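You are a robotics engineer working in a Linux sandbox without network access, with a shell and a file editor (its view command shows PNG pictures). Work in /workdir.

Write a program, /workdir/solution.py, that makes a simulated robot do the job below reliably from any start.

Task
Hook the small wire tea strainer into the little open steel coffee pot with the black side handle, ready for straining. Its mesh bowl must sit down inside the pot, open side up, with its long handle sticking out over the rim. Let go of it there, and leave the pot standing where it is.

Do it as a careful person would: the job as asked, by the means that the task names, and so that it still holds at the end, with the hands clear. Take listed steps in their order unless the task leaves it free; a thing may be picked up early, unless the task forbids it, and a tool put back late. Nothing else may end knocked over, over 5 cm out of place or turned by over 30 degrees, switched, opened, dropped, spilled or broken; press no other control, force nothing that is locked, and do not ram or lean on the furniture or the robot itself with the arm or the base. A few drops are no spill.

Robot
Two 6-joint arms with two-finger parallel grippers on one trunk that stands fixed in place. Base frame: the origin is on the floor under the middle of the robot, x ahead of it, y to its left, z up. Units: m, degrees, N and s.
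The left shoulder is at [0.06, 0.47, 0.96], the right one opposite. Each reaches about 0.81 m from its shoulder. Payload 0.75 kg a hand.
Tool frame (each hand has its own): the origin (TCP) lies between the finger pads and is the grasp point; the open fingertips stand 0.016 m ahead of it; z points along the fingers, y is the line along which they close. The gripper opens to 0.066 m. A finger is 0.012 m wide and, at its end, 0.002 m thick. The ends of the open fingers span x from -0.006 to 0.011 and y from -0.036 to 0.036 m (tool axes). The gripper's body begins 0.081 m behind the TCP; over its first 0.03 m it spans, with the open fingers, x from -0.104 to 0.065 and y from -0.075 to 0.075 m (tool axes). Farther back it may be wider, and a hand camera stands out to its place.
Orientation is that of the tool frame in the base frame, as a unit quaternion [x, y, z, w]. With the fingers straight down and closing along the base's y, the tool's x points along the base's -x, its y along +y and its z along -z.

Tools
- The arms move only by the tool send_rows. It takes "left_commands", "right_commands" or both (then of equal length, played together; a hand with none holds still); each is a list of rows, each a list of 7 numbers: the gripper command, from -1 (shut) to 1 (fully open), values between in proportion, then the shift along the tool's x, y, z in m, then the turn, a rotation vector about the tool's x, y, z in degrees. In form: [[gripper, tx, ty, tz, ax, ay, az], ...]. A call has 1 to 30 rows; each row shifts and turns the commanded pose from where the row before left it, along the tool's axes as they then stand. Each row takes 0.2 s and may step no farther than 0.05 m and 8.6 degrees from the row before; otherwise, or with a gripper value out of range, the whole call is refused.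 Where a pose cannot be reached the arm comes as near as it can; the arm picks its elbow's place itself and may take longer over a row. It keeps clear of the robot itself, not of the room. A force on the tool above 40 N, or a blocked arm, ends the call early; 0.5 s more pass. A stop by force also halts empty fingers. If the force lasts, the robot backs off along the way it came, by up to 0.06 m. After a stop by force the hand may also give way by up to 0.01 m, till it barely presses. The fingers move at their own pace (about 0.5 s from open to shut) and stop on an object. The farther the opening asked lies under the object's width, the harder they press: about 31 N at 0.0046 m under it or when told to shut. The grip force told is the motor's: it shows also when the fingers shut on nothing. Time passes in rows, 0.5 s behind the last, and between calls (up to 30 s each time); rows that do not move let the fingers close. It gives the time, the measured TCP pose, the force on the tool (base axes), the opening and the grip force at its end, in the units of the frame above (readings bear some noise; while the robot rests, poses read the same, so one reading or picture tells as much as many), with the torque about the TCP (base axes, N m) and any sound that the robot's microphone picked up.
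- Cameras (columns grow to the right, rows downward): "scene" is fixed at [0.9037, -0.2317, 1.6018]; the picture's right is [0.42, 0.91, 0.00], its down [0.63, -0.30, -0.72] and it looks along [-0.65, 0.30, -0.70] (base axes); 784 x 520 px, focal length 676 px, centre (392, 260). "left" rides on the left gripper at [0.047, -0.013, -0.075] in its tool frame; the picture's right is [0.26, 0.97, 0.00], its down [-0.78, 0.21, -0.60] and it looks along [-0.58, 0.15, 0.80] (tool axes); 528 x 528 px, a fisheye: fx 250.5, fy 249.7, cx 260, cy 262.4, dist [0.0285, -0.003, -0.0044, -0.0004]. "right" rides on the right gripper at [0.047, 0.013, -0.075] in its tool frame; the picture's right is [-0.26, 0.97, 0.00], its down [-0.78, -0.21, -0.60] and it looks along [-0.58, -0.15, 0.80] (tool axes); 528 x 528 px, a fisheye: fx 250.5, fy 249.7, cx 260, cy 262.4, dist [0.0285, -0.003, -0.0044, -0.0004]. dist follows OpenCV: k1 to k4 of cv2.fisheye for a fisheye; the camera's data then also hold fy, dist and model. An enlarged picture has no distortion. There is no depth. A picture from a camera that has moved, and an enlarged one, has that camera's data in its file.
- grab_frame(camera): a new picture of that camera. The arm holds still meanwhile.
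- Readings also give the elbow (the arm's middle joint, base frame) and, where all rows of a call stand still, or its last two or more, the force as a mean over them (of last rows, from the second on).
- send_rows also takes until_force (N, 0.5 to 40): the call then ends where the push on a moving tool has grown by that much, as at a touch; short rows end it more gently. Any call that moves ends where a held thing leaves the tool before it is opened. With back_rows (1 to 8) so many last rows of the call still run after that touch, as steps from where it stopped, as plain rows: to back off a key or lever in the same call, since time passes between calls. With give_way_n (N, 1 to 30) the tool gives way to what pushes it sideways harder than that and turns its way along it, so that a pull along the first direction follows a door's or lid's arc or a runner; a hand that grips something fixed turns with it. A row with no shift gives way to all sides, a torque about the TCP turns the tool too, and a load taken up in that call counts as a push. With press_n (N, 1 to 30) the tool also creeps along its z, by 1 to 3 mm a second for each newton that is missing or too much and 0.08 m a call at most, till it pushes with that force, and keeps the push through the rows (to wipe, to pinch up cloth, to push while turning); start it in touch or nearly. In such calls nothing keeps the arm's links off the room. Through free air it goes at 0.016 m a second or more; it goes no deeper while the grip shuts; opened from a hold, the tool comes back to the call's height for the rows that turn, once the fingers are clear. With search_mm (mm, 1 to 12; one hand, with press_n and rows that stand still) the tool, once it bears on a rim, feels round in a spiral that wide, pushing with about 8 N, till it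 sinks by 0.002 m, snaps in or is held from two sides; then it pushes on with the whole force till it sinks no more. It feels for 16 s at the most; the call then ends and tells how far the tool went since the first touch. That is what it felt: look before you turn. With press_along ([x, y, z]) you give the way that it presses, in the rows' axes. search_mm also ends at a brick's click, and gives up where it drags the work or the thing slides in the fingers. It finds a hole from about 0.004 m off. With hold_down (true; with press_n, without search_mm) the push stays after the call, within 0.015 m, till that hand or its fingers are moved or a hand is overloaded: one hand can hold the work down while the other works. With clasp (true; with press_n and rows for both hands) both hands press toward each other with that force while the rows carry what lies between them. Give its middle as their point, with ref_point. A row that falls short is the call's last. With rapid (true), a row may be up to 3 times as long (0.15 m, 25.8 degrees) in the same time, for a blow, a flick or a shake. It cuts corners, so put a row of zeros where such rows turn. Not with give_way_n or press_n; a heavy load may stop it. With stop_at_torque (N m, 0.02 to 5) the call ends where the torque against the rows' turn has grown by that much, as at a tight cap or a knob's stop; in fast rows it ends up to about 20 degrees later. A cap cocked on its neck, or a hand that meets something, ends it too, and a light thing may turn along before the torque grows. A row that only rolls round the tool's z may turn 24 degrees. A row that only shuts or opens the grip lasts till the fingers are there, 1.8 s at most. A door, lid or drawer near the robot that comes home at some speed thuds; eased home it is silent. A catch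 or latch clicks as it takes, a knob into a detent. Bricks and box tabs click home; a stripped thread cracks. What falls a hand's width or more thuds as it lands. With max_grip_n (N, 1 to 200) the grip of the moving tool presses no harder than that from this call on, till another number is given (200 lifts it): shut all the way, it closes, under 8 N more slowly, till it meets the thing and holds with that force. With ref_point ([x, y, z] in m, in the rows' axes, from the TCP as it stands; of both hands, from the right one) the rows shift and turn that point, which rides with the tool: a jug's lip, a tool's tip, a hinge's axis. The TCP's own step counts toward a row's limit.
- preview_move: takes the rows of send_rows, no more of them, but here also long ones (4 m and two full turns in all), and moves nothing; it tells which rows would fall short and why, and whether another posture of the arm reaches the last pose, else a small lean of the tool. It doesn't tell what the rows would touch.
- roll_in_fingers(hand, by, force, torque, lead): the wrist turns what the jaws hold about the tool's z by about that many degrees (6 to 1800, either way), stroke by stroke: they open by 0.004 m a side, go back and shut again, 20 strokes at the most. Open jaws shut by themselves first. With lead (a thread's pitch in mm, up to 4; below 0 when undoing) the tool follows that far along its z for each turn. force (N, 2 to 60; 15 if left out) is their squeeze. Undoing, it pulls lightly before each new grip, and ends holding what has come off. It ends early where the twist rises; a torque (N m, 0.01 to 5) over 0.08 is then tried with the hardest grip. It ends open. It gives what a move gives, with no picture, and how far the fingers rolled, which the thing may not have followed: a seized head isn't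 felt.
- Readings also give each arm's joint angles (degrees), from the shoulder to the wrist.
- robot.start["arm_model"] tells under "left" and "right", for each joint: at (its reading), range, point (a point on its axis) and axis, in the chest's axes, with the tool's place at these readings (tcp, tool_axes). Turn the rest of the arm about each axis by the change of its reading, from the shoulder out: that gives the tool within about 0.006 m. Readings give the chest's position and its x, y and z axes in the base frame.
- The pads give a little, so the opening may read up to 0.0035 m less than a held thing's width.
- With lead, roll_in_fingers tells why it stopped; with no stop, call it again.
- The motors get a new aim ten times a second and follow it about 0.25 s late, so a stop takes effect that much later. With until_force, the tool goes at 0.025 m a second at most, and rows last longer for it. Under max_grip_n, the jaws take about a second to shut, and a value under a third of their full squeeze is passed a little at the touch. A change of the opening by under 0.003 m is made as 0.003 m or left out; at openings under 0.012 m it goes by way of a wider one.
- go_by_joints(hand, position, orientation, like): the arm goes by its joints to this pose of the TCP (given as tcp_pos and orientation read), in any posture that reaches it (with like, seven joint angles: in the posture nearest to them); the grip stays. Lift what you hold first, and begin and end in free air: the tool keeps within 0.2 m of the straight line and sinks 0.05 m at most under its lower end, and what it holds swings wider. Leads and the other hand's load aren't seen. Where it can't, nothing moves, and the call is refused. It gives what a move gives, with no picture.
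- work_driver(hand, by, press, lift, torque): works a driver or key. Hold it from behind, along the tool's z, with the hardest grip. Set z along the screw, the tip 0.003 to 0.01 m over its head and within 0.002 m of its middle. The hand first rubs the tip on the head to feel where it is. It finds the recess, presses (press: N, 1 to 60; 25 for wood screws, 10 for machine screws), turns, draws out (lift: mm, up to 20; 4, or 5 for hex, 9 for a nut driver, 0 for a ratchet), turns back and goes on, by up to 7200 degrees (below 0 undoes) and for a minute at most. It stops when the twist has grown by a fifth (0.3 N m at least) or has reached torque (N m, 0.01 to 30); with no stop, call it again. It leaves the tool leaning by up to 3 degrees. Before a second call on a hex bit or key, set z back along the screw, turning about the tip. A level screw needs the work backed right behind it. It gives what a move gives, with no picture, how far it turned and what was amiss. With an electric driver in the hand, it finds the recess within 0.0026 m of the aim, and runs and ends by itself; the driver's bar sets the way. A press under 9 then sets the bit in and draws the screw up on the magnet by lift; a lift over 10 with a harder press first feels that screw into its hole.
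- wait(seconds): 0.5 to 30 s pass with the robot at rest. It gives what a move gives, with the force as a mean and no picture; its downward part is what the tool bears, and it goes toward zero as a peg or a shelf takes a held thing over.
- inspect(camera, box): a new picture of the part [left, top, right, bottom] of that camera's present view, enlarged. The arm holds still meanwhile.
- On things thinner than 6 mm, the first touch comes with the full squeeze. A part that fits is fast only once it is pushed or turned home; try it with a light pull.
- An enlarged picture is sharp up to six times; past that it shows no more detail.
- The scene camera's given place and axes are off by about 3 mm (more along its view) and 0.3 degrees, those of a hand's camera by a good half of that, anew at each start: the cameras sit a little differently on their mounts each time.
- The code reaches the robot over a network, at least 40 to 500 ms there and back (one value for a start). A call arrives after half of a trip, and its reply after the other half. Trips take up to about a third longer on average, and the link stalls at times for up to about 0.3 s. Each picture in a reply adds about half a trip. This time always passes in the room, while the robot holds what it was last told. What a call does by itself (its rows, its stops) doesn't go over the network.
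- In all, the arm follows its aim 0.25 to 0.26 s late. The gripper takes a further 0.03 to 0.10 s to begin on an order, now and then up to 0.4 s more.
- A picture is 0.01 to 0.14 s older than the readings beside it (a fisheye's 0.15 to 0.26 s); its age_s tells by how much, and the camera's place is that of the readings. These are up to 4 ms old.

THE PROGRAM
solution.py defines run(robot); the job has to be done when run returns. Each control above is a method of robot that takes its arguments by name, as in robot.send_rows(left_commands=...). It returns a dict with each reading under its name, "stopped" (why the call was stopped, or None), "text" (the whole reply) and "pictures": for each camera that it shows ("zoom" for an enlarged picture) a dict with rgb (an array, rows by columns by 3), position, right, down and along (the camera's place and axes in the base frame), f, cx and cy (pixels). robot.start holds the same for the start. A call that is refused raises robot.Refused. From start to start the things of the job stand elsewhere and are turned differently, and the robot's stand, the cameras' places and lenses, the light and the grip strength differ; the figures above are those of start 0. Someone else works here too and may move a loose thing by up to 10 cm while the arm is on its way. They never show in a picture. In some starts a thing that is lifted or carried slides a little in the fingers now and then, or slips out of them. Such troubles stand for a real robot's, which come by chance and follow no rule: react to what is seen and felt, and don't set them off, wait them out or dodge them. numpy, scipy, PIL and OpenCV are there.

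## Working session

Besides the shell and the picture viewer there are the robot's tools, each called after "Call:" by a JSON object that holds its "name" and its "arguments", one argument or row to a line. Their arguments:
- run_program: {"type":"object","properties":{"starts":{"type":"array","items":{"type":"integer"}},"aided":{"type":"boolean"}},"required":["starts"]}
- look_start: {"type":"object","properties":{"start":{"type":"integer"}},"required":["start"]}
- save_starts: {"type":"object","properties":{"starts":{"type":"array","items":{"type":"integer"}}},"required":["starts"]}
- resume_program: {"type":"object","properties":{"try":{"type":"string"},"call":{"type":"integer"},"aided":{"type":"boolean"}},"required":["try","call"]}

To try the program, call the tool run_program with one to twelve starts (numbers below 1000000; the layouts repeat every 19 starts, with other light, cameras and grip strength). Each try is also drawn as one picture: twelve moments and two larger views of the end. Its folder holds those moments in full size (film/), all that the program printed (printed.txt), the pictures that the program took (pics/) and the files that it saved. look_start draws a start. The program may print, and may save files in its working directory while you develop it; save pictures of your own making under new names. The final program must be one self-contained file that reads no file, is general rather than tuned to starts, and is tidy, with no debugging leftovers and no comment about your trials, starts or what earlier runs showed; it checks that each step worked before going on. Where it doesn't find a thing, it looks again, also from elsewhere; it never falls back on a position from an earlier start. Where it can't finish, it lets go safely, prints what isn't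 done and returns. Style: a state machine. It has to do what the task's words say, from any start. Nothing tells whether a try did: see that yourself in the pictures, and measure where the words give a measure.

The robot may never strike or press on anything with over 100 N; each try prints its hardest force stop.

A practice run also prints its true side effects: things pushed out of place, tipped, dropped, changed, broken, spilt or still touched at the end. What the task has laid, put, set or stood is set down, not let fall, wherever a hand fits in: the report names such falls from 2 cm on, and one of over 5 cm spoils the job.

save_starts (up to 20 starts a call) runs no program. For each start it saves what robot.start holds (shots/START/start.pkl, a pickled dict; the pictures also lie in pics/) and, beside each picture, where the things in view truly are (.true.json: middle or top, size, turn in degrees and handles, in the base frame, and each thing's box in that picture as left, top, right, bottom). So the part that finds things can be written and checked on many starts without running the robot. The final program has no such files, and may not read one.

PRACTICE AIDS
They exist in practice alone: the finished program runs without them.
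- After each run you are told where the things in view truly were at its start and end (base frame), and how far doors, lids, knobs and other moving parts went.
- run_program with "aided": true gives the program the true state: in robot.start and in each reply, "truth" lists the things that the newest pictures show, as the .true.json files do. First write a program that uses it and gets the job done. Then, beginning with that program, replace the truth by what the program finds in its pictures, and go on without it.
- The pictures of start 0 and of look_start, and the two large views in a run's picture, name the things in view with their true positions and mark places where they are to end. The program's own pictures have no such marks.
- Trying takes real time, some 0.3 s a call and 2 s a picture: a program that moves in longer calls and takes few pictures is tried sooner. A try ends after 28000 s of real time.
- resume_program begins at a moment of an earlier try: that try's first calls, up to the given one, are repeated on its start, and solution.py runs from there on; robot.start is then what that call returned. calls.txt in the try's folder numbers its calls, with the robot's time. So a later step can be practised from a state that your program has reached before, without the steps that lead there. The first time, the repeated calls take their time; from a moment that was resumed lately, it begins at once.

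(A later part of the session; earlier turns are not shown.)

View /workdir/runs/011_start1004/film.png

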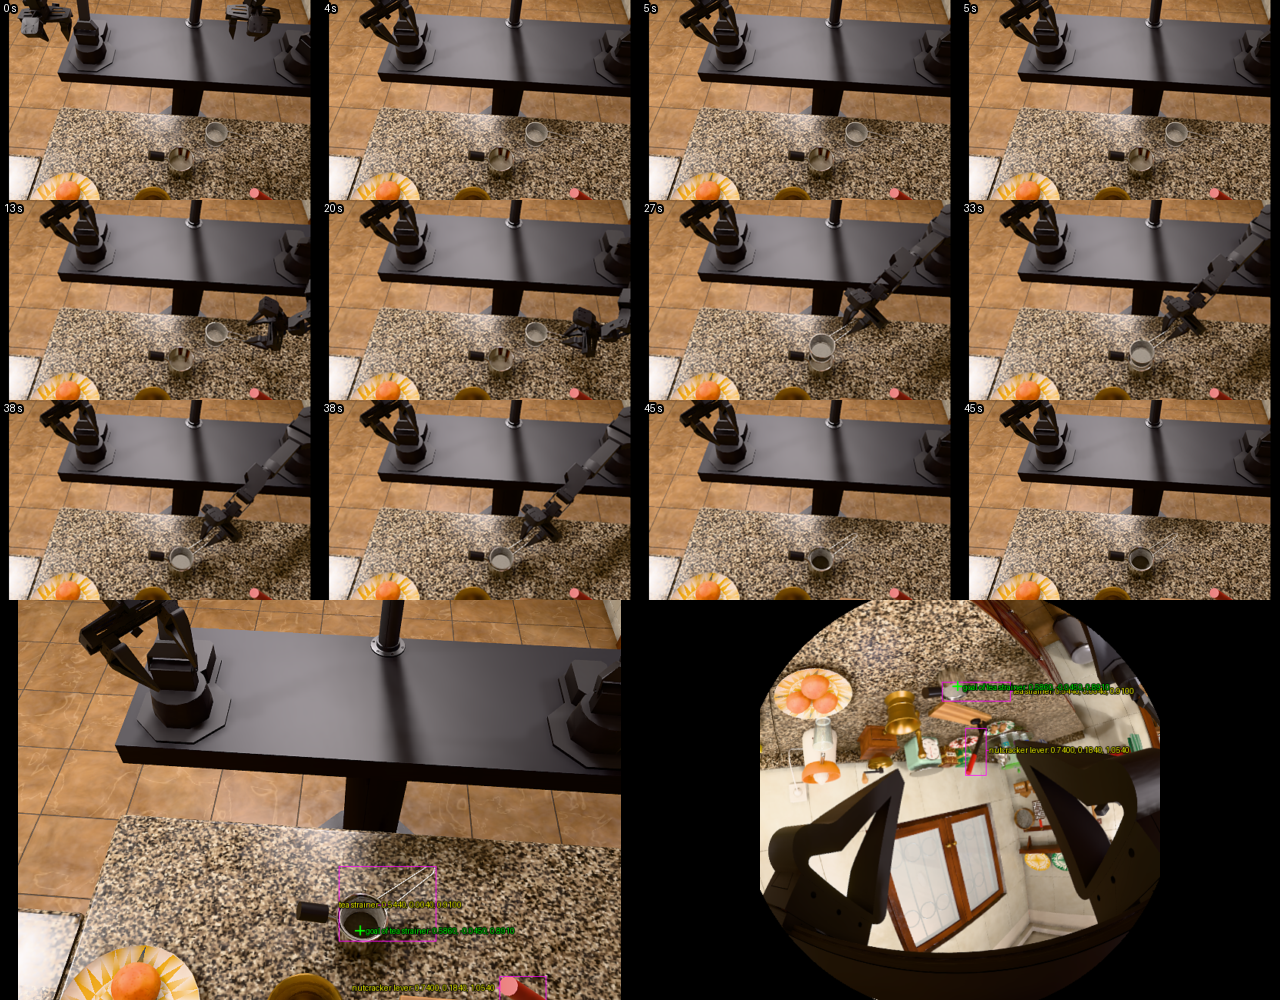

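```bash
cd /workdir; wc dev/sol.py dev/dbg.py; sed -n 1,420p dev/sol.py
```

```text
  845  4924 40692 dev/sol.py
   78   559  4767 dev/dbg.py
  923  5483 45459 total
"""Hooks the wire tea strainer into the little coffee pot.

Both things are found by fitting wire models to the edges in enlarged pictures.  One hand takes the
strainer by its handle, guided by its own camera; the other hand stays aside and lends its camera, so that
strainer and pot are seen from several sides while the bowl is lowered in.  A strainer that lies badly for
this is first turned or brought nearer, held by its wall.

Lengths are metres, angles radians unless named otherwise, poses 4 x 4 matrices in the base frame.
"""
from collections import namedtuple
from itertools import product

import cv2
import numpy as np
from numpy.linalg import inv, norm
from scipy.ndimage import gaussian_filter1d
from scipy.optimize import least_squares
from scipy.spatial.transform import Rotation

X, Y, UP = np.eye(3)
DEGREE = np.pi / 180

COUNTER = 0.88
WORK_AREA = np.array([[0.32, -0.36], [0.76, 0.50]])

# Each thing's origin is the middle of its rim, with x along its handle and z out of its opening.
BOWL_RADIUS, FOOT_RADIUS, BOWL_DEPTH, WIRE = 0.0362, 0.0322, 0.049, 0.0019
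HANDLE_LENGTH = 0.158
POT_RADIUS, POT_HEIGHT = 0.0396, 0.0645
POT_GRIP, POT_GRIP_RADIUS = np.array([[0.059, 0.0, 0.011], [0.099, 0.0, 0.024]]), 0.015

UPPER_ARM, FOREARM, ELBOW_SET, HAND_LENGTH = np.hypot(0.3, 0.06), 0.3, np.arctan2(0.06, 0.3), 0.2


# ---------------------------------------------------------------------------------------------- poses

def turn(vector):
    return Rotation.from_rotvec(vector).as_matrix()


def unit(v):
    return v / (norm(v, axis=-1, keepdims=True) + 1e-12)


def pose(position=(0, 0, 0), rotation=np.eye(3)):
    T = np.eye(4)
    T[:3, :3], T[:3, 3] = rotation, position
    return T


def apply(T, points):
    """The points in the frame of one pose, or of each of a stack of poses."""
    return points @ np.swapaxes(T[..., :3, :3], -1, -2) + T[..., None, :3, 3]


def raised(T, height):
    return pose(height * UP) @ T


def nudged(T, step):
    """T shifted by step[:3] and turned about its own origin by step[3:], in base axes."""
    return pose(T[:3, 3] + step[:3], turn(step[3:]) @ T[:3, :3])


def difference(A, B):
    """The step that nudges A onto B."""
    return np.r_[B[:3, 3] - A[:3, 3], Rotation.from_matrix(B[:3, :3] @ A[:3, :3].T).as_rotvec()]


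def spun(T, angles):
    """T turned about the vertical through its origin by each of the angles."""
    return np.array([nudged(T, np.r_[0, 0, 0, angle * UP]) for angle in angles])


def yaw_of(T):
    return np.arctan2(T[..., 1, 0], T[..., 0, 0])


def tilt_of(T):
    return np.arccos(np.clip(T[2, 2], -1, 1))


def apart(a, b):
    return np.abs((a - b + np.pi) % (2 * np.pi) - np.pi)


def pointing(yaw, lean):
    """Tool axes with level jaws, the wrist leaning over from the vertical towards the yaw."""
    return turn(yaw * UP) @ turn(lean * Y) @ np.diag([1.0, -1.0, -1.0])


def camera_pose(picture):
    axes = np.array([picture["right"], picture["down"], picture["along"]], float).T
    return pose(picture["position"], Rotation.from_matrix(axes).as_matrix())


# --------------------------------------------------------------------------------------------- shapes

def ring(radius, z, thick, count):
    a = np.linspace(0, 2 * np.pi, count, endpoint=False)
    return np.c_[radius * np.cos(a), radius * np.sin(a), z + 0 * a, -np.sin(a), np.cos(a), 0 * a, thick + 0 * a]


def rod(start, end, thick, count):
    start, end = np.array(start, float), np.array(end, float)
    along = (np.arange(count)[:, None] + 0.5) / count
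    return np.c_[start + along * (end - start), np.tile([*unit(end - start), thick], (count, 1))]


def half_width(along):
    """Half the distance between the handle's two wires."""
    return np.interp(along, [0.038, 0.145, HANDLE_LENGTH], [0.0119, 0.008, 0])


def wire_loop():
    return np.vstack([rod([a, side * half_width(a), 0], [b, side * half_width(b), 0], 0.0014, count)
                      for side in (-1, 1) for a, b, count in ((0.038, 0.145, 30), (0.145, HANDLE_LENGTH, 6))])


class Shape:
    """A thing as sampled wires (place, direction, half thickness) round an open, opaque cup."""

    def __init__(self, name, cup, rings, handle):
        self.name, self.cup = name, cup
        rows = np.vstack([rings, handle])
        self.points, self.tangents, self.thick = rows[:, :3], rows[:, 3:6], rows[:, 6]
        self.round = np.arange(len(rows)) < len(rings)

    def hides(self, eye, points):
        """Which of the points lie behind the cup's wall as seen from the eye, all in the thing's frame."""
        radius, depth = self.cup
        d = unit(eye - points)
        a, b = (d[:, :2] ** 2).sum(1) + 1e-9, (points[:, :2] * d[:, :2]).sum(1)
        root = b * b - a * ((points[:, :2] ** 2).sum(1) - radius ** 2)
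        t = (-b + np.array([[-1], [1]]) * np.sqrt(np.maximum(root, 0))) / a
        z = points[:, 2] + t * d[:, 2]
        return ((root > 0) & (t > 0.008) & (z < -0.002) & (z > -depth)).any(0)


class Fingers:
    """Two wedges that thicken outwards from their tips."""

    def __init__(self, opening):
        self.opening = opening

    def hides(self, eye, points):
        """Which of the points lie behind a finger as seen from the eye, all in the tool's frame."""
        t = (np.array([[-0.007], [0.0], [0.007]]) - eye[0]) / (points[:, 0] - eye[0] + 1e-9)
        hits = eye + t[..., None] * (points - eye)
        out, back = np.abs(hits[..., 1]) - self.opening / 2, 0.017 - hits[..., 2]
        return ((t > 0) & (t < 1) & (back > 0) & (back < 0.1) & (out > 0) & (out < 0.003 + 0.6 * back)).any(0)


STRAINER = Shape("strainer", (0.033, BOWL_DEPTH - 0.004),
                 np.vstack([ring(BOWL_RADIUS, 0, WIRE, 72), ring(FOOT_RADIUS, -BOWL_DEPTH, WIRE, 64)]), wire_loop())
POT = Shape("pot", (POT_RADIUS, POT_HEIGHT), ring(POT_RADIUS, 0, 0.0011, 96),
            np.vstack([rod([0.042, 0, -0.003], [0.057, 0, 0.009], 0.004, 4), rod(*POT_GRIP, POT_GRIP_RADIUS, 12)]))

STANDING = {STRAINER: pose((COUNTER + BOWL_DEPTH + WIRE) * UP), POT: pose((COUNTER + POT_HEIGHT) * UP)}

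# How far each of the six freedoms of a pose may be off.
ON_COUNTER = np.array([0.01, 0.01, 0.0003, 0.2 * DEGREE, 0.2 * DEGREE, 6 * DEGREE])
UNMOVED = np.array([0.001, 0.001, 0.0003, 0.2 * DEGREE, 0.2 * DEGREE, 2 * DEGREE])
FREE = np.array([0.01] * 3 + [6 * DEGREE] * 3)
IN_GRIP = np.array([0.004] * 3 + [4 * DEGREE] * 3)
HAND_MOVED = np.array([0.012] * 3 + [4 * DEGREE] * 3)
HAND_STILL = np.array([0.002] * 3 + [0.3 * DEGREE] * 3)


# ------------------------------------------------------------------------------------------- pictures

class View:
    """A picture with its camera, and a field that tells which way the fine edges run."""

    def __init__(self, picture, correction=np.eye(4)):
        camera = correction @ camera_pose(picture)
        self.eye, self.axes = camera[:3, 3], camera[:3, :3].T
        self.f, self.centre = picture["f"], np.array([picture["cx"], picture["cy"]]) - 0.5
        self.rgb, self.blockers, self.fields = picture["rgb"], [], {}
        light = np.log(self.rgb.astype(np.float32).mean(2) + 24)
        detail = cv2.GaussianBlur(light, (0, 0), 0.9) - cv2.GaussianBlur(light, (0, 0), 2.0)
        gx, gy = cv2.Scharr(detail, -1, 1, 0), cv2.Scharr(detail, -1, 0, 1)
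        power = cv2.GaussianBlur(gx * gx + gy * gy, (0, 0), 1.0)
        self.edges = np.dstack([gx * gx - gy * gy, 2 * gx * gy]) / (power + np.median(power) + 1e-6)[..., None]

    def field(self, blur):
        blur = round(2 ** (round(2 * np.log2(max(blur, 0.7))) / 2), 2)
        if blur not in self.fields:
            self.fields[blur] = cv2.GaussianBlur(self.edges, (0, 0), blur) - cv2.blur(self.edges, (101, 101))
        return self.fields[blur]

    def project(self, points):
        """Pixels of the points, and the pixels that a metre spans there."""
        c = (points - self.eye) @ self.axes.T
        scale = self.f / np.maximum(c[..., 2], 0.005)
        return c[..., :2] * scale[..., None] + self.centre, scale

    def scale(self, T):
        return self.f / norm(T[:3, 3] - self.eye)

    def inside(self, points):
        pixels = self.project(points)[0]
        return ((pixels > 2) & (pixels < np.array(self.rgb.shape[1::-1]) - 3)).all(-1)

    def visible(self, shape, T):
        points = apply(T, shape.points)
        seen = self.inside(points)
        for blocker, U in [(shape, T)] + [other for other in self.blockers if other[0] is not shape]:
            local = apply(inv(U), np.vstack([self.eye, points]))
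            seen &= ~blocker.hides(local[0], local[1:])
        return seen

    def outline(self, shape, T, keep):
        """Pixels, normals in the picture and scales of the kept samples."""
        pixels, scale = self.project(apply(T, shape.points[keep]))
        run = unit(self.project(apply(T, shape.points[keep] + 1e-3 * shape.tangents[keep]))[0] - pixels)
        return pixels, run[..., ::-1] * [1, -1], scale

    def agreement(self, pixels, normals, thick, blur):
        """From -1 to 1: how well the edges run along both flanks of wires that are this many pixels thick."""
        total = 0
        for flank in (-0.9, 0.9):
            grid = (pixels + flank * thick[..., None] * normals).astype(np.float32)
            total = total + cv2.remap(self.field(blur), grid, None, cv2.INTER_LINEAR) / 2
        nx, ny = normals[..., 0], normals[..., 1]
        return total[..., 0] * (nx * nx - ny * ny) + total[..., 1] * 2 * nx * ny

    def scores(self, shape, poses, keep, blur):
        """The mean agreement of the kept samples for each of a stack of poses."""
        if keep.sum() < 4:
            return np.zeros(len(poses))
        blur, out = blur * self.scale(poses[len(poses) // 2]), []
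        for chunk in np.array_split(poses, len(poses) // 2000 + 1):
            pixels, normals, scale = self.outline(shape, chunk, keep)
            out.append(self.agreement(pixels, normals, shape.thick[keep] * scale, blur).mean(1))
        return np.concatenate(out)

    def quality(self, shape, T, part=True):
        """How well the part of the shape that shows lies on edges."""
        return float(self.scores(shape, T[None], self.visible(shape, T) & part, 0.0004)[0])

    def slide(self, shape, T, reach):
        """The best score and pose among shifts of the shape's outline across the picture."""
        keep, step = self.visible(shape, T), max(0.0014, reach / 45)
        if keep.sum() < 12:
            return 0.0, T
        pixels, normals, scale = self.outline(shape, T, keep)
        line = np.arange(-int(reach / step), int(reach / step) + 1) * step
        shifts = np.stack(np.meshgrid(line, line), -1).reshape(-1, 2)
        shifts = shifts[norm(shifts, axis=1) <= reach] * self.scale(T)
        score = self.agreement(pixels + shifts[:, None], normals, shape.thick[keep] * scale, 0.6 * step * self.scale(T)).mean(1)
        ray = T[:3, 3] - self.eye
        found = ray + shifts[np.argmax(score)] @ self.axes[:2] / self.project(T[:3, 3])[1]
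        return score.max(), pose(self.eye, turn(np.cross(unit(ray), unit(found)))) @ pose(-self.eye) @ T

    def leverage(self, shape, T, keep):
        """How far each kept sample moves across its wire, as seen from here, when the pose is nudged."""
        points = apply(T, shape.points[keep])
        across = unit(np.cross(points - self.eye, shape.tangents[keep] @ T[:3, :3].T))
        across *= np.sign((across @ self.axes[:2].T * self.outline(shape, T, keep)[1]).sum(1))[:, None]
        return np.hstack([across, np.cross(points - T[:3, 3], across)])

    def refine(self, shape, T, spread, part=True):
        """Pull the shape onto the edges; spread tells how far each of the six freedoms may go."""
        total, stiff = np.zeros(6), np.diag(1 / spread ** 2)
        for width in (0.002, 0.0014, 0.001, 0.0007, 0.0006):
            keep = self.visible(shape, T) & part
            if keep.sum() < 12:
                break
            (pixels, normals, scale), J = self.outline(shape, T, keep), self.leverage(shape, T, keep)
            offsets = np.linspace(-3.5, 3.5, 43) * width
            probes = pixels[:, None] + (offsets * scale[:, None])[..., None] * normals[:, None]
            fit = self.agreement(probes, normals[:, None], (shape.thick[keep] * scale)[:, None], 0.3 * width * np.median(scale))
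            liking = np.exp(6 * gaussian_filter1d(fit, 1.2, axis=0))
            step = np.zeros(6)
            for _ in range(12):
                window = np.exp(-0.5 * ((offsets - (J @ step)[:, None]) / width) ** 2)
                share = window * liking / (window * (liking + 4)).sum(1, keepdims=True).clip(1e-9)
                weight = share.sum(1) / (3 * width) ** 2
                aim = (share @ offsets) / share.sum(1).clip(1e-9)
                step = np.linalg.solve(J.T @ (weight[:, None] * J) + stiff, J.T @ (weight * aim) - stiff @ total)
            T, total = nudged(T, step), total + step
        return T

    def locate(self, shape, guess, reach, spread):
        """The best quality and pose of a thing that is expected within reach of the guess."""
        guesses = [guess]
        if reach:
            swings = np.vstack([np.zeros(6), np.diag(spread)[3:] * 0.8, np.diag(spread)[3:] * -0.8])
            slid = sorted((self.slide(shape, nudged(guess, swing), reach) for swing in swings), key=first)
            guesses += [T for _, T in slid[-2:]]
        fits = [self.refine(shape, T, spread) for T in guesses]
        return max(((self.quality(shape, T), T) for T in fits), key=first)

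    def sharpness(self, shape, T):
        """The matrix that turns an error of a fitted pose into multiples of what this picture can tell."""
        keep = self.visible(shape, T)
        (pixels, normals, scale), J = self.outline(shape, T, keep), self.leverage(shape, T, keep)
        fit = self.agreement(pixels[None], normals, shape.thick[keep] * scale, 0.0004 * self.scale(T))[0].clip(0)
        weight = fit / ((2.5 / scale) ** 2 + (0.3 * shape.thick[keep]) ** 2)
        ray = np.r_[T[:3, 3] - self.eye, 0, 0, 0]
        floor = np.diag(np.array([0.0003] * 3 + [0.7 * DEGREE] * 3) ** 2) + 0.008 ** 2 * np.outer(ray, ray)
        return inv(np.linalg.cholesky(inv(J.T @ (weight[:, None] * J) + np.diag(0.1 / FREE ** 2)) + floor))

    def hunt(self, shape, rest, count, step=0.0025):
        """The places on the counter where the shape's rings fit best, if it lies there as in the rest pose."""
        grid = np.stack(np.meshgrid(*(np.arange(low, high, step) for low, high in WORK_AREA.T), [rest[2, 3]]), -1)
        places = grid[self.inside(grid)]
        if not len(places):
            return []
        poses = np.tile(rest, (len(places), 1, 1))
        poses[:, :3, 3] = places
        local_eye = apply(inv(pose(places.mean(0), rest[:3, :3])), self.eye)[0]
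        keep = shape.round & ~shape.hides(local_eye, shape.points) & (np.arange(len(shape.points)) % 2 == 0)
        score, best = self.scores(shape, poses, keep, 0.5 * step), []
        for _ in range(count):
            best.append(poses[np.argmax(score)])
            score[norm(places - best[-1][:3, 3], axis=1) < 0.02] = -1
        return best

    def complete(self, shape, T, spread):
        """From a pose that fits the rings, find the handle: the poorer of both parts' qualities, and the pose."""
        T = self.refine(shape, T, spread, shape.round)
        turned = spun(T, np.arange(0, 360, 1.0) * DEGREE)
        T = self.refine(shape, turned[np.argmax(self.scores(shape, turned, ~shape.round, 0.001))], spread)
        return min(self.quality(shape, T, shape.round), self.quality(shape, T, ~shape.round)), T


def first(pair):
    return pair[0]


# ----------------------------------------------------------------------------------------------- arms

class Stopped(Exception):
    """A move ended before its end."""


class Arm:
    """One arm.  Its tool is commanded to `aim`, read at `read`, and truly stands at `read @ bias`."""

    def __init__(self, robot, side):
        self.robot, self.side, self.sign = robot, side, 1 if side == "left" else -1
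        self.shoulder = np.array([0.06, 0.47 * self.sign, 0.96])
        self.take(robot.start)
        self.aim, self.bias, self.trim, self.grip = self.read, np.eye(4), np.zeros(7), 1.0
        self.mount = inv(self.read) @ camera_pose(robot.start["pictures"][side])
        self.watch_pose = pose([0.36, 0.34 * self.sign, 1.23], pointing(128 * DEGREE * self.sign, 50 * DEGREE))

    @property
    def tool(self):
        return self.read @ self.bias

    def take(self, reply):
        rotation = Rotation.from_quat(reply[f"{self.side}_orientation"]).as_matrix()
        self.read, self.opening = pose(reply[f"{self.side}_tcp_pos"], rotation), reply[f"{self.side}_opening"]
        self.doubt = HAND_MOVED
        if reply["stopped"]:
            self.aim = self.read
            raise Stopped(reply["stopped"])

    def wrist(self, tools):
        """The wrist's place from the shoulder, for one true tool pose or a stack."""
        T = tools @ inv(self.bias)
        return T[..., :3, 3] - HAND_LENGTH * T[..., :3, 2] - self.shoulder

    def joints(self, tools):
        """The seven joint readings in degrees, along the first axis, for one true tool pose or a stack."""
        wrist, R = self.wrist(tools), (tools @ inv(self.bias))[..., :3, :3]
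        span = norm(wrist, axis=-1)
        bend = np.arccos(np.clip((span ** 2 - UPPER_ARM ** 2 - FOREARM ** 2) / (2 * UPPER_ARM * FOREARM), -1, 0.998))
        waist = np.arctan2(wrist[..., 1], wrist[..., 0])
        upper = np.arccos(wrist[..., 2] / span) - np.arctan2(FOREARM * np.sin(bend), UPPER_ARM + FOREARM * np.cos(bend))
        forearm = Rotation.from_euler("ZY", np.stack([waist, upper + bend], -1).reshape(-1, 2))
        M = forearm.inv().as_matrix().reshape(R.shape) @ R
        return np.degrees([-self.sign * waist, upper - ELBOW_SET, 0 * span, bend + ELBOW_SET,
                           -self.sign * np.arctan2(M[..., 1, 2], M[..., 0, 2]), np.arccos(np.clip(M[..., 2, 2], -1, 1)),
                           -self.sign * np.arctan2(M[..., 2, 1], -M[..., 2, 0])])

    def reading(self, joints):
        """The tool pose that is read at these joint readings."""
        waist, shoulder, _, elbow, twist, bend, roll = np.radians(joints)
        upper = turn(-self.sign * waist * UP) @ turn((shoulder + ELBOW_SET) * Y)
        fore = upper @ turn((elbow - ELBOW_SET) * Y)
        R = fore @ turn(-self.sign * twist * UP) @ turn(bend * Y) @ turn(-self.sign * roll * UP)
        return pose(self.shoulder + UPPER_ARM * upper[:, 2] + FOREARM * fore[:, 2] + HAND_LENGTH * R[:, 2], R)

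    def strain(self, tools):
        """0 for a pose with room to spare, 1 near a limit of the arm, infinite beyond."""
        span, q = norm(self.wrist(tools), axis=-1), self.joints(tools)
        near = np.array([(span - 0.52) / 0.08, (0.3 - span) / 0.08, (q[1] - 58) / 10, (np.abs(q[4]) - 70) / 60,
                         (35 - q[5]) / 25, (q[5] - 108) / 16, (np.abs(q[6]) - 110) / 55]).clip(0)
        return np.where(near.max(0) > 1, np.inf, (near ** 3).sum(0))

    def lead(self, tool, way):
        """How far each joint's command has to run ahead against friction and sag, if it moves that way (-1 to 1)."""
        reach = norm(self.wrist(tool)[:2])
        forward = np.array([0.16, 0.45 - 1.5 * reach, 0, -0.05, 0.2, 0.1, 0])
        backward = np.array([-0.17, -0.35 - 4.6 * reach, 0, -0.8, -0.16, -0.4, 0])
        return (forward + backward) / 2 + way * (forward - backward) / 2 + self.trim

    def send(self, aims):
        rows = []
        for aim in aims:
            step = difference(self.aim, aim)
            count = int(max(norm(step[:3]) / 0.045, norm(step[3:]) / (8 * DEGREE))) + 1
            for _ in range(count):
                axes = self.aim[:3, :3].T
                rows.append([self.grip, *(axes @ step[:3] / count), *np.degrees(axes @ step[3:] / count)])
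                self.aim = nudged(self.aim, step / count)
        for k in range(0, len(rows), 30):
            self.take(self.robot.send_rows(**{f"{self.side}_commands": np.array(rows[k:k + 30]).tolist()}))

    def follow(self, tools, pace):
        """Lead the tool along straight lines through the poses, by about `pace` a row."""
        aims, reached, way = [], self.joints(self.tool), np.zeros(7)
        for start, end in zip([self.tool] + tools, tools):
            step = difference(start, end)
            count = int(max(norm(step[:3]), 0.2 * norm(step[3:])) / pace) + 1
            for k in range(count):
```

```bash
cd /workdir; sed -n 420,860p dev/sol.py
```

```text
            for k in range(count):
                tool = nudged(start, step * (k + 1) / count)
                joints = self.joints(tool)
                moves = np.abs(joints - reached) > 0.08
                way, reached = np.where(moves, np.sign(joints - reached), way), np.where(moves, joints, reached)
                aims.append(self.reading(joints + self.lead(tool, way)))
        self.send(aims + [aims[-1]] * 2 + [self.reading(joints + self.lead(tool, 0))])
        self.trim = np.clip(self.trim + 0.4 * (joints - self.joints(self.tool)), -1, 1)

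    def travel(self, tool):
        """A long move through free air."""
        joints, self.trim = self.joints(tool), np.zeros(7)
        aim = self.reading(joints + self.lead(tool, 0))
        try:
            reply = self.robot.go_by_joints(hand=self.side, position=aim[:3, 3].tolist(), like=joints.tolist(),
                                            orientation=Rotation.from_matrix(aim[:3, :3]).as_quat().tolist())
        except self.robot.Refused:
            return self.follow([tool], 0.02)
        self.aim = aim
        self.take(reply)

    def set_grip(self, grip):
        self.grip = grip
        self.send([self.aim] * 5)


# ----------------------------------------------------------------------------------------------- eyes

Sighting = namedtuple("Sighting", "arm shape pose sharpness")


class Eyes:
    """Keeps track of where the things are.  A camera is named by its arm, the fixed one by None."""

    def __init__(self, robot, arms):
        self.robot, self.arms = robot, arms
        self.where = {STRAINER: None, POT: None}
        self.doubt = {STRAINER: ON_COUNTER, POT: ON_COUNTER}
        self.holder, self.held = None, None

    def view(self, arm, points, margin):
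        """An enlarged picture of the points and a margin round them; None if they are out of sight."""
        whole = self.robot.start["pictures"][arm.side if arm else "scene"]
        c = apply(inv(arm.tool @ arm.mount if arm else camera_pose(whole)), points)
        off_axis = np.arctan2(norm(c[:, :2], axis=1), c[:, 2]).clip(0, 1.4)
        pixels = unit(c[:, :2]) * (off_axis if arm else np.tan(off_axis))[:, None] * whole["f"] + [whole["cx"], whole["cy"]]
        size = np.array(whole["rgb"].shape[1::-1])
        if ((pixels < 0) | (pixels > size)).any(1).mean() > 0.8:
            return None
        pad = margin * whole["f"] / np.median(norm(c, axis=1))
        low, high = np.maximum(pixels.min(0) - pad, 0), np.minimum(pixels.max(0) + pad, size)
        half = size / 2 * np.clip(((high - low) / size).max(), 1 / 6, 0.7)
        middle = np.clip((low + high) / 2, half, size - half)
        box = [int(edge) for edge in (*(middle - half), *(middle + half))]
        picture = self.robot.inspect(camera=arm.side if arm else "scene", box=box)["pictures"]["zoom"]
        if arm:
            arm.read = camera_pose(picture) @ inv(arm.mount)
        view = View(picture, arm.tool @ inv(arm.read) if arm else np.eye(4))
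        view.blockers = [(Fingers(each.opening), each.tool) for each in self.arms]
        return view

    def sight(self, arm, reaches):
        """In one picture of one camera, look for each thing within its reach of where it is expected."""
        parts = [apply(self.where[shape], shape.points[shape.points[:, 0] < 0.1]) for shape in reaches]
        view = self.view(arm, np.vstack(parts), 0.7 * max(reaches.values()) + 0.006)
        if view is None:
            return []
        blockers, sightings = view.blockers, []
        poses = {shape: T for shape, T in self.where.items() if T is not None}
        for shape, reach in reaches.items():
            view.blockers = blockers + list(poses.items())
            quality, T = view.locate(shape, poses[shape], reach, FREE)
            if quality > 0.28 and view.visible(shape, T).sum() > 50:
                poses[shape] = T
                sightings.append(Sighting(arm, shape, T, view.sharpness(shape, T)))
        return sightings

    def measure(self, reaches, cameras):
        """Look at the things with the cameras and bring all into agreement; returns what was seen."""
        if self.holder:
            self.where[STRAINER] = self.holder.tool @ self.held
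        near = norm(self.where[STRAINER][:2, 3] - self.where[POT][:2, 3]) < 0.08
        groups = [reaches] if near else [{shape: reach} for shape, reach in reaches.items()]
        sightings = [seen for arm, group in product(cameras, groups) for seen in self.sight(arm, group)]
        self.fuse(sightings)
        return sightings

    def take_bearings(self, arm):
        """Learn from the pot, or else the strainer, how a resting hand's camera truly points."""
        for shape in (POT, STRAINER):
            distance = norm(self.where[shape][:3, 3] - arm.tool[:3, 3])
            seen = self.sight(arm, {shape: 0.16 * distance}) if arm.doubt is HAND_MOVED else []
            if seen:
                self.fuse(seen)
                arm.doubt = HAND_STILL

    def fuse(self, sightings):
        """Move the things and the hands so that they fit the sightings best."""
        before = {**self.where, **{arm: arm.tool for arm in self.arms}}
        doubt = {**self.doubt, **{arm: arm.doubt for arm in self.arms}}

        def placed(steps):
            return {key: nudged(T, step) for (key, T), step in zip(before.items(), steps.reshape(-1, 6))}

        def misfits(steps):
            now = placed(steps)
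            expected = {**before, STRAINER: now[self.holder] @ self.held} if self.holder else before
            out = [difference(expected[key], now[key]) / doubt[key] for key in now]
            for seen in sightings:
                shift = before[seen.arm] @ inv(now[seen.arm]) if seen.arm else np.eye(4)
                out.append(seen.sharpness @ difference(seen.pose, shift @ now[seen.shape]))
            return np.concatenate(out)

        after = placed(least_squares(misfits, np.zeros(6 * len(before)), loss="soft_l1", f_scale=2, x_scale=0.01).x)
        self.where = {shape: after[shape] for shape in self.where}
        for arm in self.arms:
            arm.bias = inv(arm.read) @ after[arm]
        if self.holder:
            self.held = inv(self.holder.tool) @ self.where[STRAINER]

    def stand(self, shape, T):
        """Note that the thing stands on the counter at about this pose."""
        self.where[shape] = pose([*T[:2, 3], 0], turn(yaw_of(T) * UP)) @ STANDING[shape]
        self.doubt[shape] = ON_COUNTER

    def confirm(self, shape):
        """Whether the fixed camera shows the thing about where it is expected; corrects that place."""
        seen = self.sight(None, {shape: 0.012})
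        if seen:
            self.doubt[shape] = ON_COUNTER
            self.fuse(seen)
            self.doubt[shape] = UNMOVED
        return bool(seen)

    def recognise(self, arm, shape, view):
        """The thing's pose if it stands in the view, checked in a second picture aimed at it."""
        rings = [view.refine(shape, T, ON_COUNTER, shape.round) for T in view.hunt(shape, STANDING[shape], 3)]
        for T in rings:
            if view.quality(shape, T, shape.round) > 0.3:
                close = self.view(arm, T[None, :3, 3], shape.points[:, 0].max()) or view
                quality, T = close.complete(shape, T, ON_COUNTER)
                if quality > 0.25:
                    return T
        return None

    def search(self, shape):
        """Look for a thing where the whole picture hints at it, then all over the counter."""
        whole = View(self.robot.grab_frame(camera="scene")["pictures"]["scene"])
        hints = [T[:3, 3] for T in whole.hunt(shape, STANDING[shape], 3)]
        tiles = [np.array([x, y, COUNTER]) for x in (0.44, 0.64) for y in np.arange(-0.26, 0.5, 0.17)]
        for place in hints + tiles:
            view = self.view(None, place[None], 0.13)
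            T = self.recognise(None, shape, view) if view else None
            if T is not None:
                return T
        return None


# ------------------------------------------------------------------------------------------- planning

Grasp = namedtuple("Grasp", "tool width cost")  # The tool's pose in the strainer's frame.
Plan = namedtuple("Plan", "arm grasp spot")  # No spot: the strainer goes straight into the pot.


def handle_grasps():
    return [Grasp(pose([along, 0, -0.001], pointing(0, lean * DEGREE)), 2 * half_width(along) + 0.0015,
                  ((along - 0.1) / 0.05) ** 2 + ((lean - 36) / 30) ** 2)
            for along in (0.09, 0.1, 0.11, 0.12, 0.13) for lean in (18, 24, 30, 36, 42, 47)]


def wall_grasps():
    return [Grasp(pose(turn(azimuth * UP) @ [BOWL_RADIUS, 0, -0.002], pointing(azimuth + side * np.pi / 2, lean * DEGREE)),
                  0.006, 0.3 + ((lean - 25) / 40) ** 2)
            for azimuth in np.arange(60, 301, 15) * DEGREE for side in (-1, 1) for lean in (15, 25, 35, 45)]


HANDLE_GRASPS, WALL_GRASPS = handle_grasps(), wall_grasps()
FINGER_POINTS = [[x, side * y, z] for x in (-0.008, 0.011) for side in (-1, 1)
                 for y, z in ((0.01, 0.016), (0.036, 0.016), (0.055, -0.02), (0.07, -0.05))]
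HAND_POINTS = np.array(FINGER_POINTS + [[x, y, -0.081] for x in np.linspace(-0.104, 0.065, 5) for y in np.linspace(-0.075, 0.075, 5)])
STRAINER_POINTS = STRAINER.points[::6]
POT_TOPS = [(np.zeros(3), POT_RADIUS)] + [(place + POT_GRIP_RADIUS * UP, POT_GRIP_RADIUS) for place in np.linspace(*POT_GRIP, 3)]
ROUND = np.arange(0, 360, 10) * DEGREE
HOVER = 0.02  # The gap under the strainer's foot when it is brought over a place.


def headroom(pot, points, margin=0.018):
    """How far the points, along the last axis but one, stay above the counter and the pot."""
    floor = COUNTER
    for top, radius in POT_TOPS:
        top = apply(pot, top)[0]
        floor = np.maximum(floor, np.where(norm(points[..., :2] - top[:2], axis=-1) < radius + margin, top[2], 0))
    return (points[..., 2] - floor).min(-1)


def effort(arm, tools, pot, lift):
    """The cost of tool poses that have to be reached from, or left for, a place that much higher."""
    cost = arm.strain(tools) + arm.strain(raised(tools, lift))
    return np.where(headroom(pot, apply(tools, HAND_POINTS)) > 0.012, cost, np.inf)


def seats(pot):
    """The strainer's poses in the pot, its handle well away from the pot's."""
    return spun(pot, np.arange(50, 311, 5) * DEGREE)


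def spots(strainer, pot):
    """Free standing poses on the stretch of counter between the strainer and the pot."""
    way = pot[:2, 3] - strainer[:2, 3]
    poses = np.concatenate([spun(pose([*(strainer[:2, 3] + gone * unit(way)), 0]) @ STANDING[STRAINER], ROUND)
                            for gone in np.arange(0, max(norm(way) - 0.1, 0.01), 0.04)])
    return poses[headroom(pot, apply(poses, STRAINER_POINTS), 0.025) > -0.001]


def swing(from_yaw, to_yaw):
    """The cost of turning the held strainer."""
    angle = apart(from_yaw, to_yaw)
    return np.where(angle < 140 * DEGREE, 0.1 * angle ** 2, np.inf)


def make_plan(arms, strainer, pot):
    """The cheapest next carry: into the pot, or to a spot from where that can be done."""
    ends, middles = seats(pot), spots(strainer, pot)
    starts = np.concatenate([strainer[None], middles])
    finish = np.full((len(starts), len(arms), len(HANDLE_GRASPS)), np.inf)
    turning = swing(yaw_of(starts)[:, None], yaw_of(ends))
    for (a, arm), (g, grasp) in product(enumerate(arms), enumerate(HANDLE_GRASPS)):
        put = effort(arm, ends @ grasp.tool, pot, BOWL_DEPTH + HOVER)
        finish[:, a, g] = grasp.cost + effort(arm, starts @ grasp.tool, pot, 0.06) + (turning + put).min(1)
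    a, g = np.unravel_index(np.argmin(finish[0]), finish[0].shape)
    options = [(finish[0, a, g], Plan(arms[a], HANDLE_GRASPS[g], None))]
    onward = 1.5 + finish[1:].min((1, 2)) + swing(yaw_of(strainer), yaw_of(middles)) + 2 * norm(middles[:, :2, 3] - strainer[:2, 3], axis=1)
    for arm, grasp in product(arms, HANDLE_GRASPS + WALL_GRASPS):
        pick = grasp.cost + effort(arm, strainer @ grasp.tool, pot, 0.06)
        if np.isfinite(pick) and len(middles):
            cost = pick + effort(arm, middles @ grasp.tool, pot, 0.04) + onward
            options.append((cost.min(), Plan(arm, grasp, middles[np.argmin(cost)])))
    cost, plan = min(options, key=first)
    return plan if np.isfinite(cost) else None


def route(start, goal, hold, pot):
    """Tool poses that carry the strainer from over the start to over the goal, clear of the pot."""
    step = difference(start, goal)
    stations = np.array([nudged(start, share * step) for share in np.linspace(0, 1, 9)])
    points = apply(stations, np.vstack([STRAINER_POINTS, apply(hold, HAND_POINTS)]))
    floors = np.pad(stations[:, 2, 3] - headroom(pot, points, 0.03), 1, "edge")
    floors = np.max([floors[:-2], floors[1:-1], floors[2:]], 0)
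    return [raised(T, floor + HOVER - T[2, 3]) @ hold for T, floor in zip(stations, floors)]


# -------------------------------------------------------------------------------------- state machine

class Job:
    """Each state is a method that does one step, checks it, and returns the next state."""

    def __init__(self, robot):
        self.arms = [Arm(robot, "left"), Arm(robot, "right")]
        self.eyes = Eyes(robot, self.arms)
        self.plan, self.arm, self.goal = None, None, None
        self.tries, self.trouble = 0, None

    @property
    def strainer(self):
        return self.eyes.where[STRAINER]

    @property
    def pot(self):
        return self.eyes.where[POT]

    @property
    def watchers(self):
        return [None] + [arm for arm in self.arms if arm is not self.arm]

    def run(self):
        state = self.park
        while state:
            try:
                state = state()
            except Stopped as stop:
                state = self.failed(f"a move was stopped ({stop})", self.release)

    def failed(self, trouble, state):
        self.trouble = trouble
        print(f"Trouble: {trouble}.")
        return state

    def park(self):
        for arm in self.arms:
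            if norm(difference(arm.aim, arm.watch_pose)[:3]) > 0.05:
                arm.travel(arm.watch_pose)
        self.arm = None
        return self.survey

    def survey(self):
        eyes = self.eyes
        for shape in (POT, STRAINER):
            if eyes.where[shape] is None or not eyes.confirm(shape):
                eyes.where[shape] = None
                T = eyes.search(shape)
                if T is None:
                    return self.failed(f"the {shape.name} was not found", self.give_up)
                eyes.stand(shape, T)
                eyes.doubt[shape] = UNMOVED
        return self.choose

    def verify(self):
        self.eyes.doubt[STRAINER] = FREE
        seen = self.eyes.measure({STRAINER: 0.012, POT: 0}, self.watchers)
        if self.seated() and any(each.shape is STRAINER for each in seen):
            return self.finish
        self.eyes.where[STRAINER] = None
        return self.failed("the strainer did not stay in the pot", self.park)

    def seated(self):
        offset = self.strainer[:3, 3] - self.pot[:3, 3]
        return norm(offset[:2]) < 0.008 and abs(offset[2]) < 0.01 and tilt_of(self.strainer) < 15 * DEGREE

    def choose(self):
        self.tries += 1
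        if self.tries > 8:
            return self.give_up
        self.plan = make_plan(self.arms, self.strainer, self.pot)
        if self.plan is None:
            return self.failed("no grasp brings the strainer to the pot", self.give_up)
        self.arm = self.plan.arm
        return self.approach

    def approach(self):
        self.eyes.take_bearings(self.watchers[1])
        self.eyes.measure({POT: 0, STRAINER: 0.02}, self.watchers[1:])
        self.arm.travel(raised(self.strainer @ self.plan.grasp.tool, 0.1))
        if not (self.eyes.confirm(POT) and self.eyes.confirm(STRAINER)):
            return self.failed("something has been moved", self.retreat)
        return self.align

    def align(self):
        """Come down round the grasp in stages, each checked and corrected by the hand's own camera."""
        arm, goal = self.arm, self.strainer @ self.plan.grasp.tool
        stages = [(0.05, 0.04, 15 * DEGREE), (0.025, 0.006, 3 * DEGREE), (0.0, 0.004, 2.5 * DEGREE)]
        stage = 0
        for _ in range(9):
            height, shift, angle = stages[stage]
            arm.follow([raised(goal, height)], 0.008)
            seen = self.eyes.sight(arm, {STRAINER: 0.04 if stage == 0 else 0.01})
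            if not seen:
                return self.failed("the hand's camera does not see the strainer", self.retreat)
            arm.bias = inv(arm.read) @ self.strainer @ inv(seen[0].pose) @ arm.tool
            error = difference(arm.tool, raised(goal, height))
            if norm(error[:3]) < shift and norm(error[3:]) < angle:
                stage += 1
                if stage == len(stages):
                    return self.grip
        return self.failed("the hand does not come into line", self.retreat)

    def grip(self):
        self.arm.set_grip(-1.0)
        if abs(self.arm.opening - self.plan.grasp.width) > 0.004:
            return self.failed("the fingers did not get hold", self.release)
        self.eyes.holder, self.eyes.held = self.arm, inv(self.arm.tool) @ self.strainer
        self.eyes.doubt[STRAINER] = IN_GRIP
        return self.lift

    def lift(self):
        self.arm.follow([raised(self.arm.tool, HOVER)], 0.008)
        if not self.eyes.measure({STRAINER: 0.02}, self.watchers + [self.arm]):
            return self.failed("the strainer did not come along", self.release)
        return self.carry

    def carry(self):
        hold = inv(self.eyes.held)
        if self.plan.spot is None:
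            ends = seats(self.pot)
            cost = effort(self.arm, ends @ hold, self.pot, BOWL_DEPTH + HOVER) + swing(yaw_of(self.strainer), yaw_of(ends))
            self.goal = ends[np.argmin(cost)]
        else:
            self.goal = self.plan.spot
        self.arm.follow(route(self.strainer, self.goal, hold, self.pot), 0.015)
        return self.insert if self.plan.spot is None else self.set_down

    def insert(self):
        """Lower the bowl in stages, each checked against the pot's rim from several sides."""
        stages = [(BOWL_DEPTH + HOVER, 0.005), (BOWL_DEPTH + 0.008, 0.002), (0.03, 0.003), (0.007, 0.004)]
        stage = 0
        self.eyes.measure({STRAINER: 0.025, POT: 0.01}, self.watchers + [self.arm])
        for _ in range(12):
            height, tolerance = stages[stage]
            level = tilt_of(self.strainer) < 2.5 * DEGREE or stage > 1
            axes, depth = (self.strainer if level else self.goal)[:3, :3], min(height, BOWL_DEPTH)
            goal = pose(self.pot[:3, 3] + (height - depth) * UP + depth * axes[:, 2], axes)
            self.arm.follow([goal @ inv(self.eyes.held)], 0.007)
            self.eyes.measure({STRAINER: 0.012, POT: 0}, self.watchers)
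            middle = apply(self.strainer, -depth * UP)[0]
            if norm(middle[:2] - self.pot[:2, 3]) < tolerance and tilt_of(self.strainer) < 5 * DEGREE:
                stage += 1
                if stage == len(stages):
                    return self.release
        return self.failed("the bowl does not come into line with the pot", self.release)

    def set_down(self):
        for height in (0.018, 0.003):
            self.eyes.measure({STRAINER: 0.025}, self.watchers)
            self.arm.follow([raised(self.goal, height) @ inv(self.eyes.held)], 0.007)
        self.eyes.stand(STRAINER, self.goal)
        return self.release

    def release(self):
        self.eyes.holder = None
        self.arm.set_grip(1.0)
        return self.retreat

    def retreat(self):
        self.arm.follow([raised(self.arm.tool, max(COUNTER + 0.15 - self.arm.tool[2, 3], 0))], 0.012)
        self.arm.travel(self.arm.watch_pose)
        over_pot = norm(self.strainer[:2, 3] - self.pot[:2, 3]) < 0.03
        return self.verify if over_pot else self.park

    def finish(self):
        print("Done: the strainer sits in the pot.")

    def give_up(self):
        print(f"Not done: the strainer is not in the pot, because {self.trouble}.")


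def run(robot):
    Job(robot).run()
```

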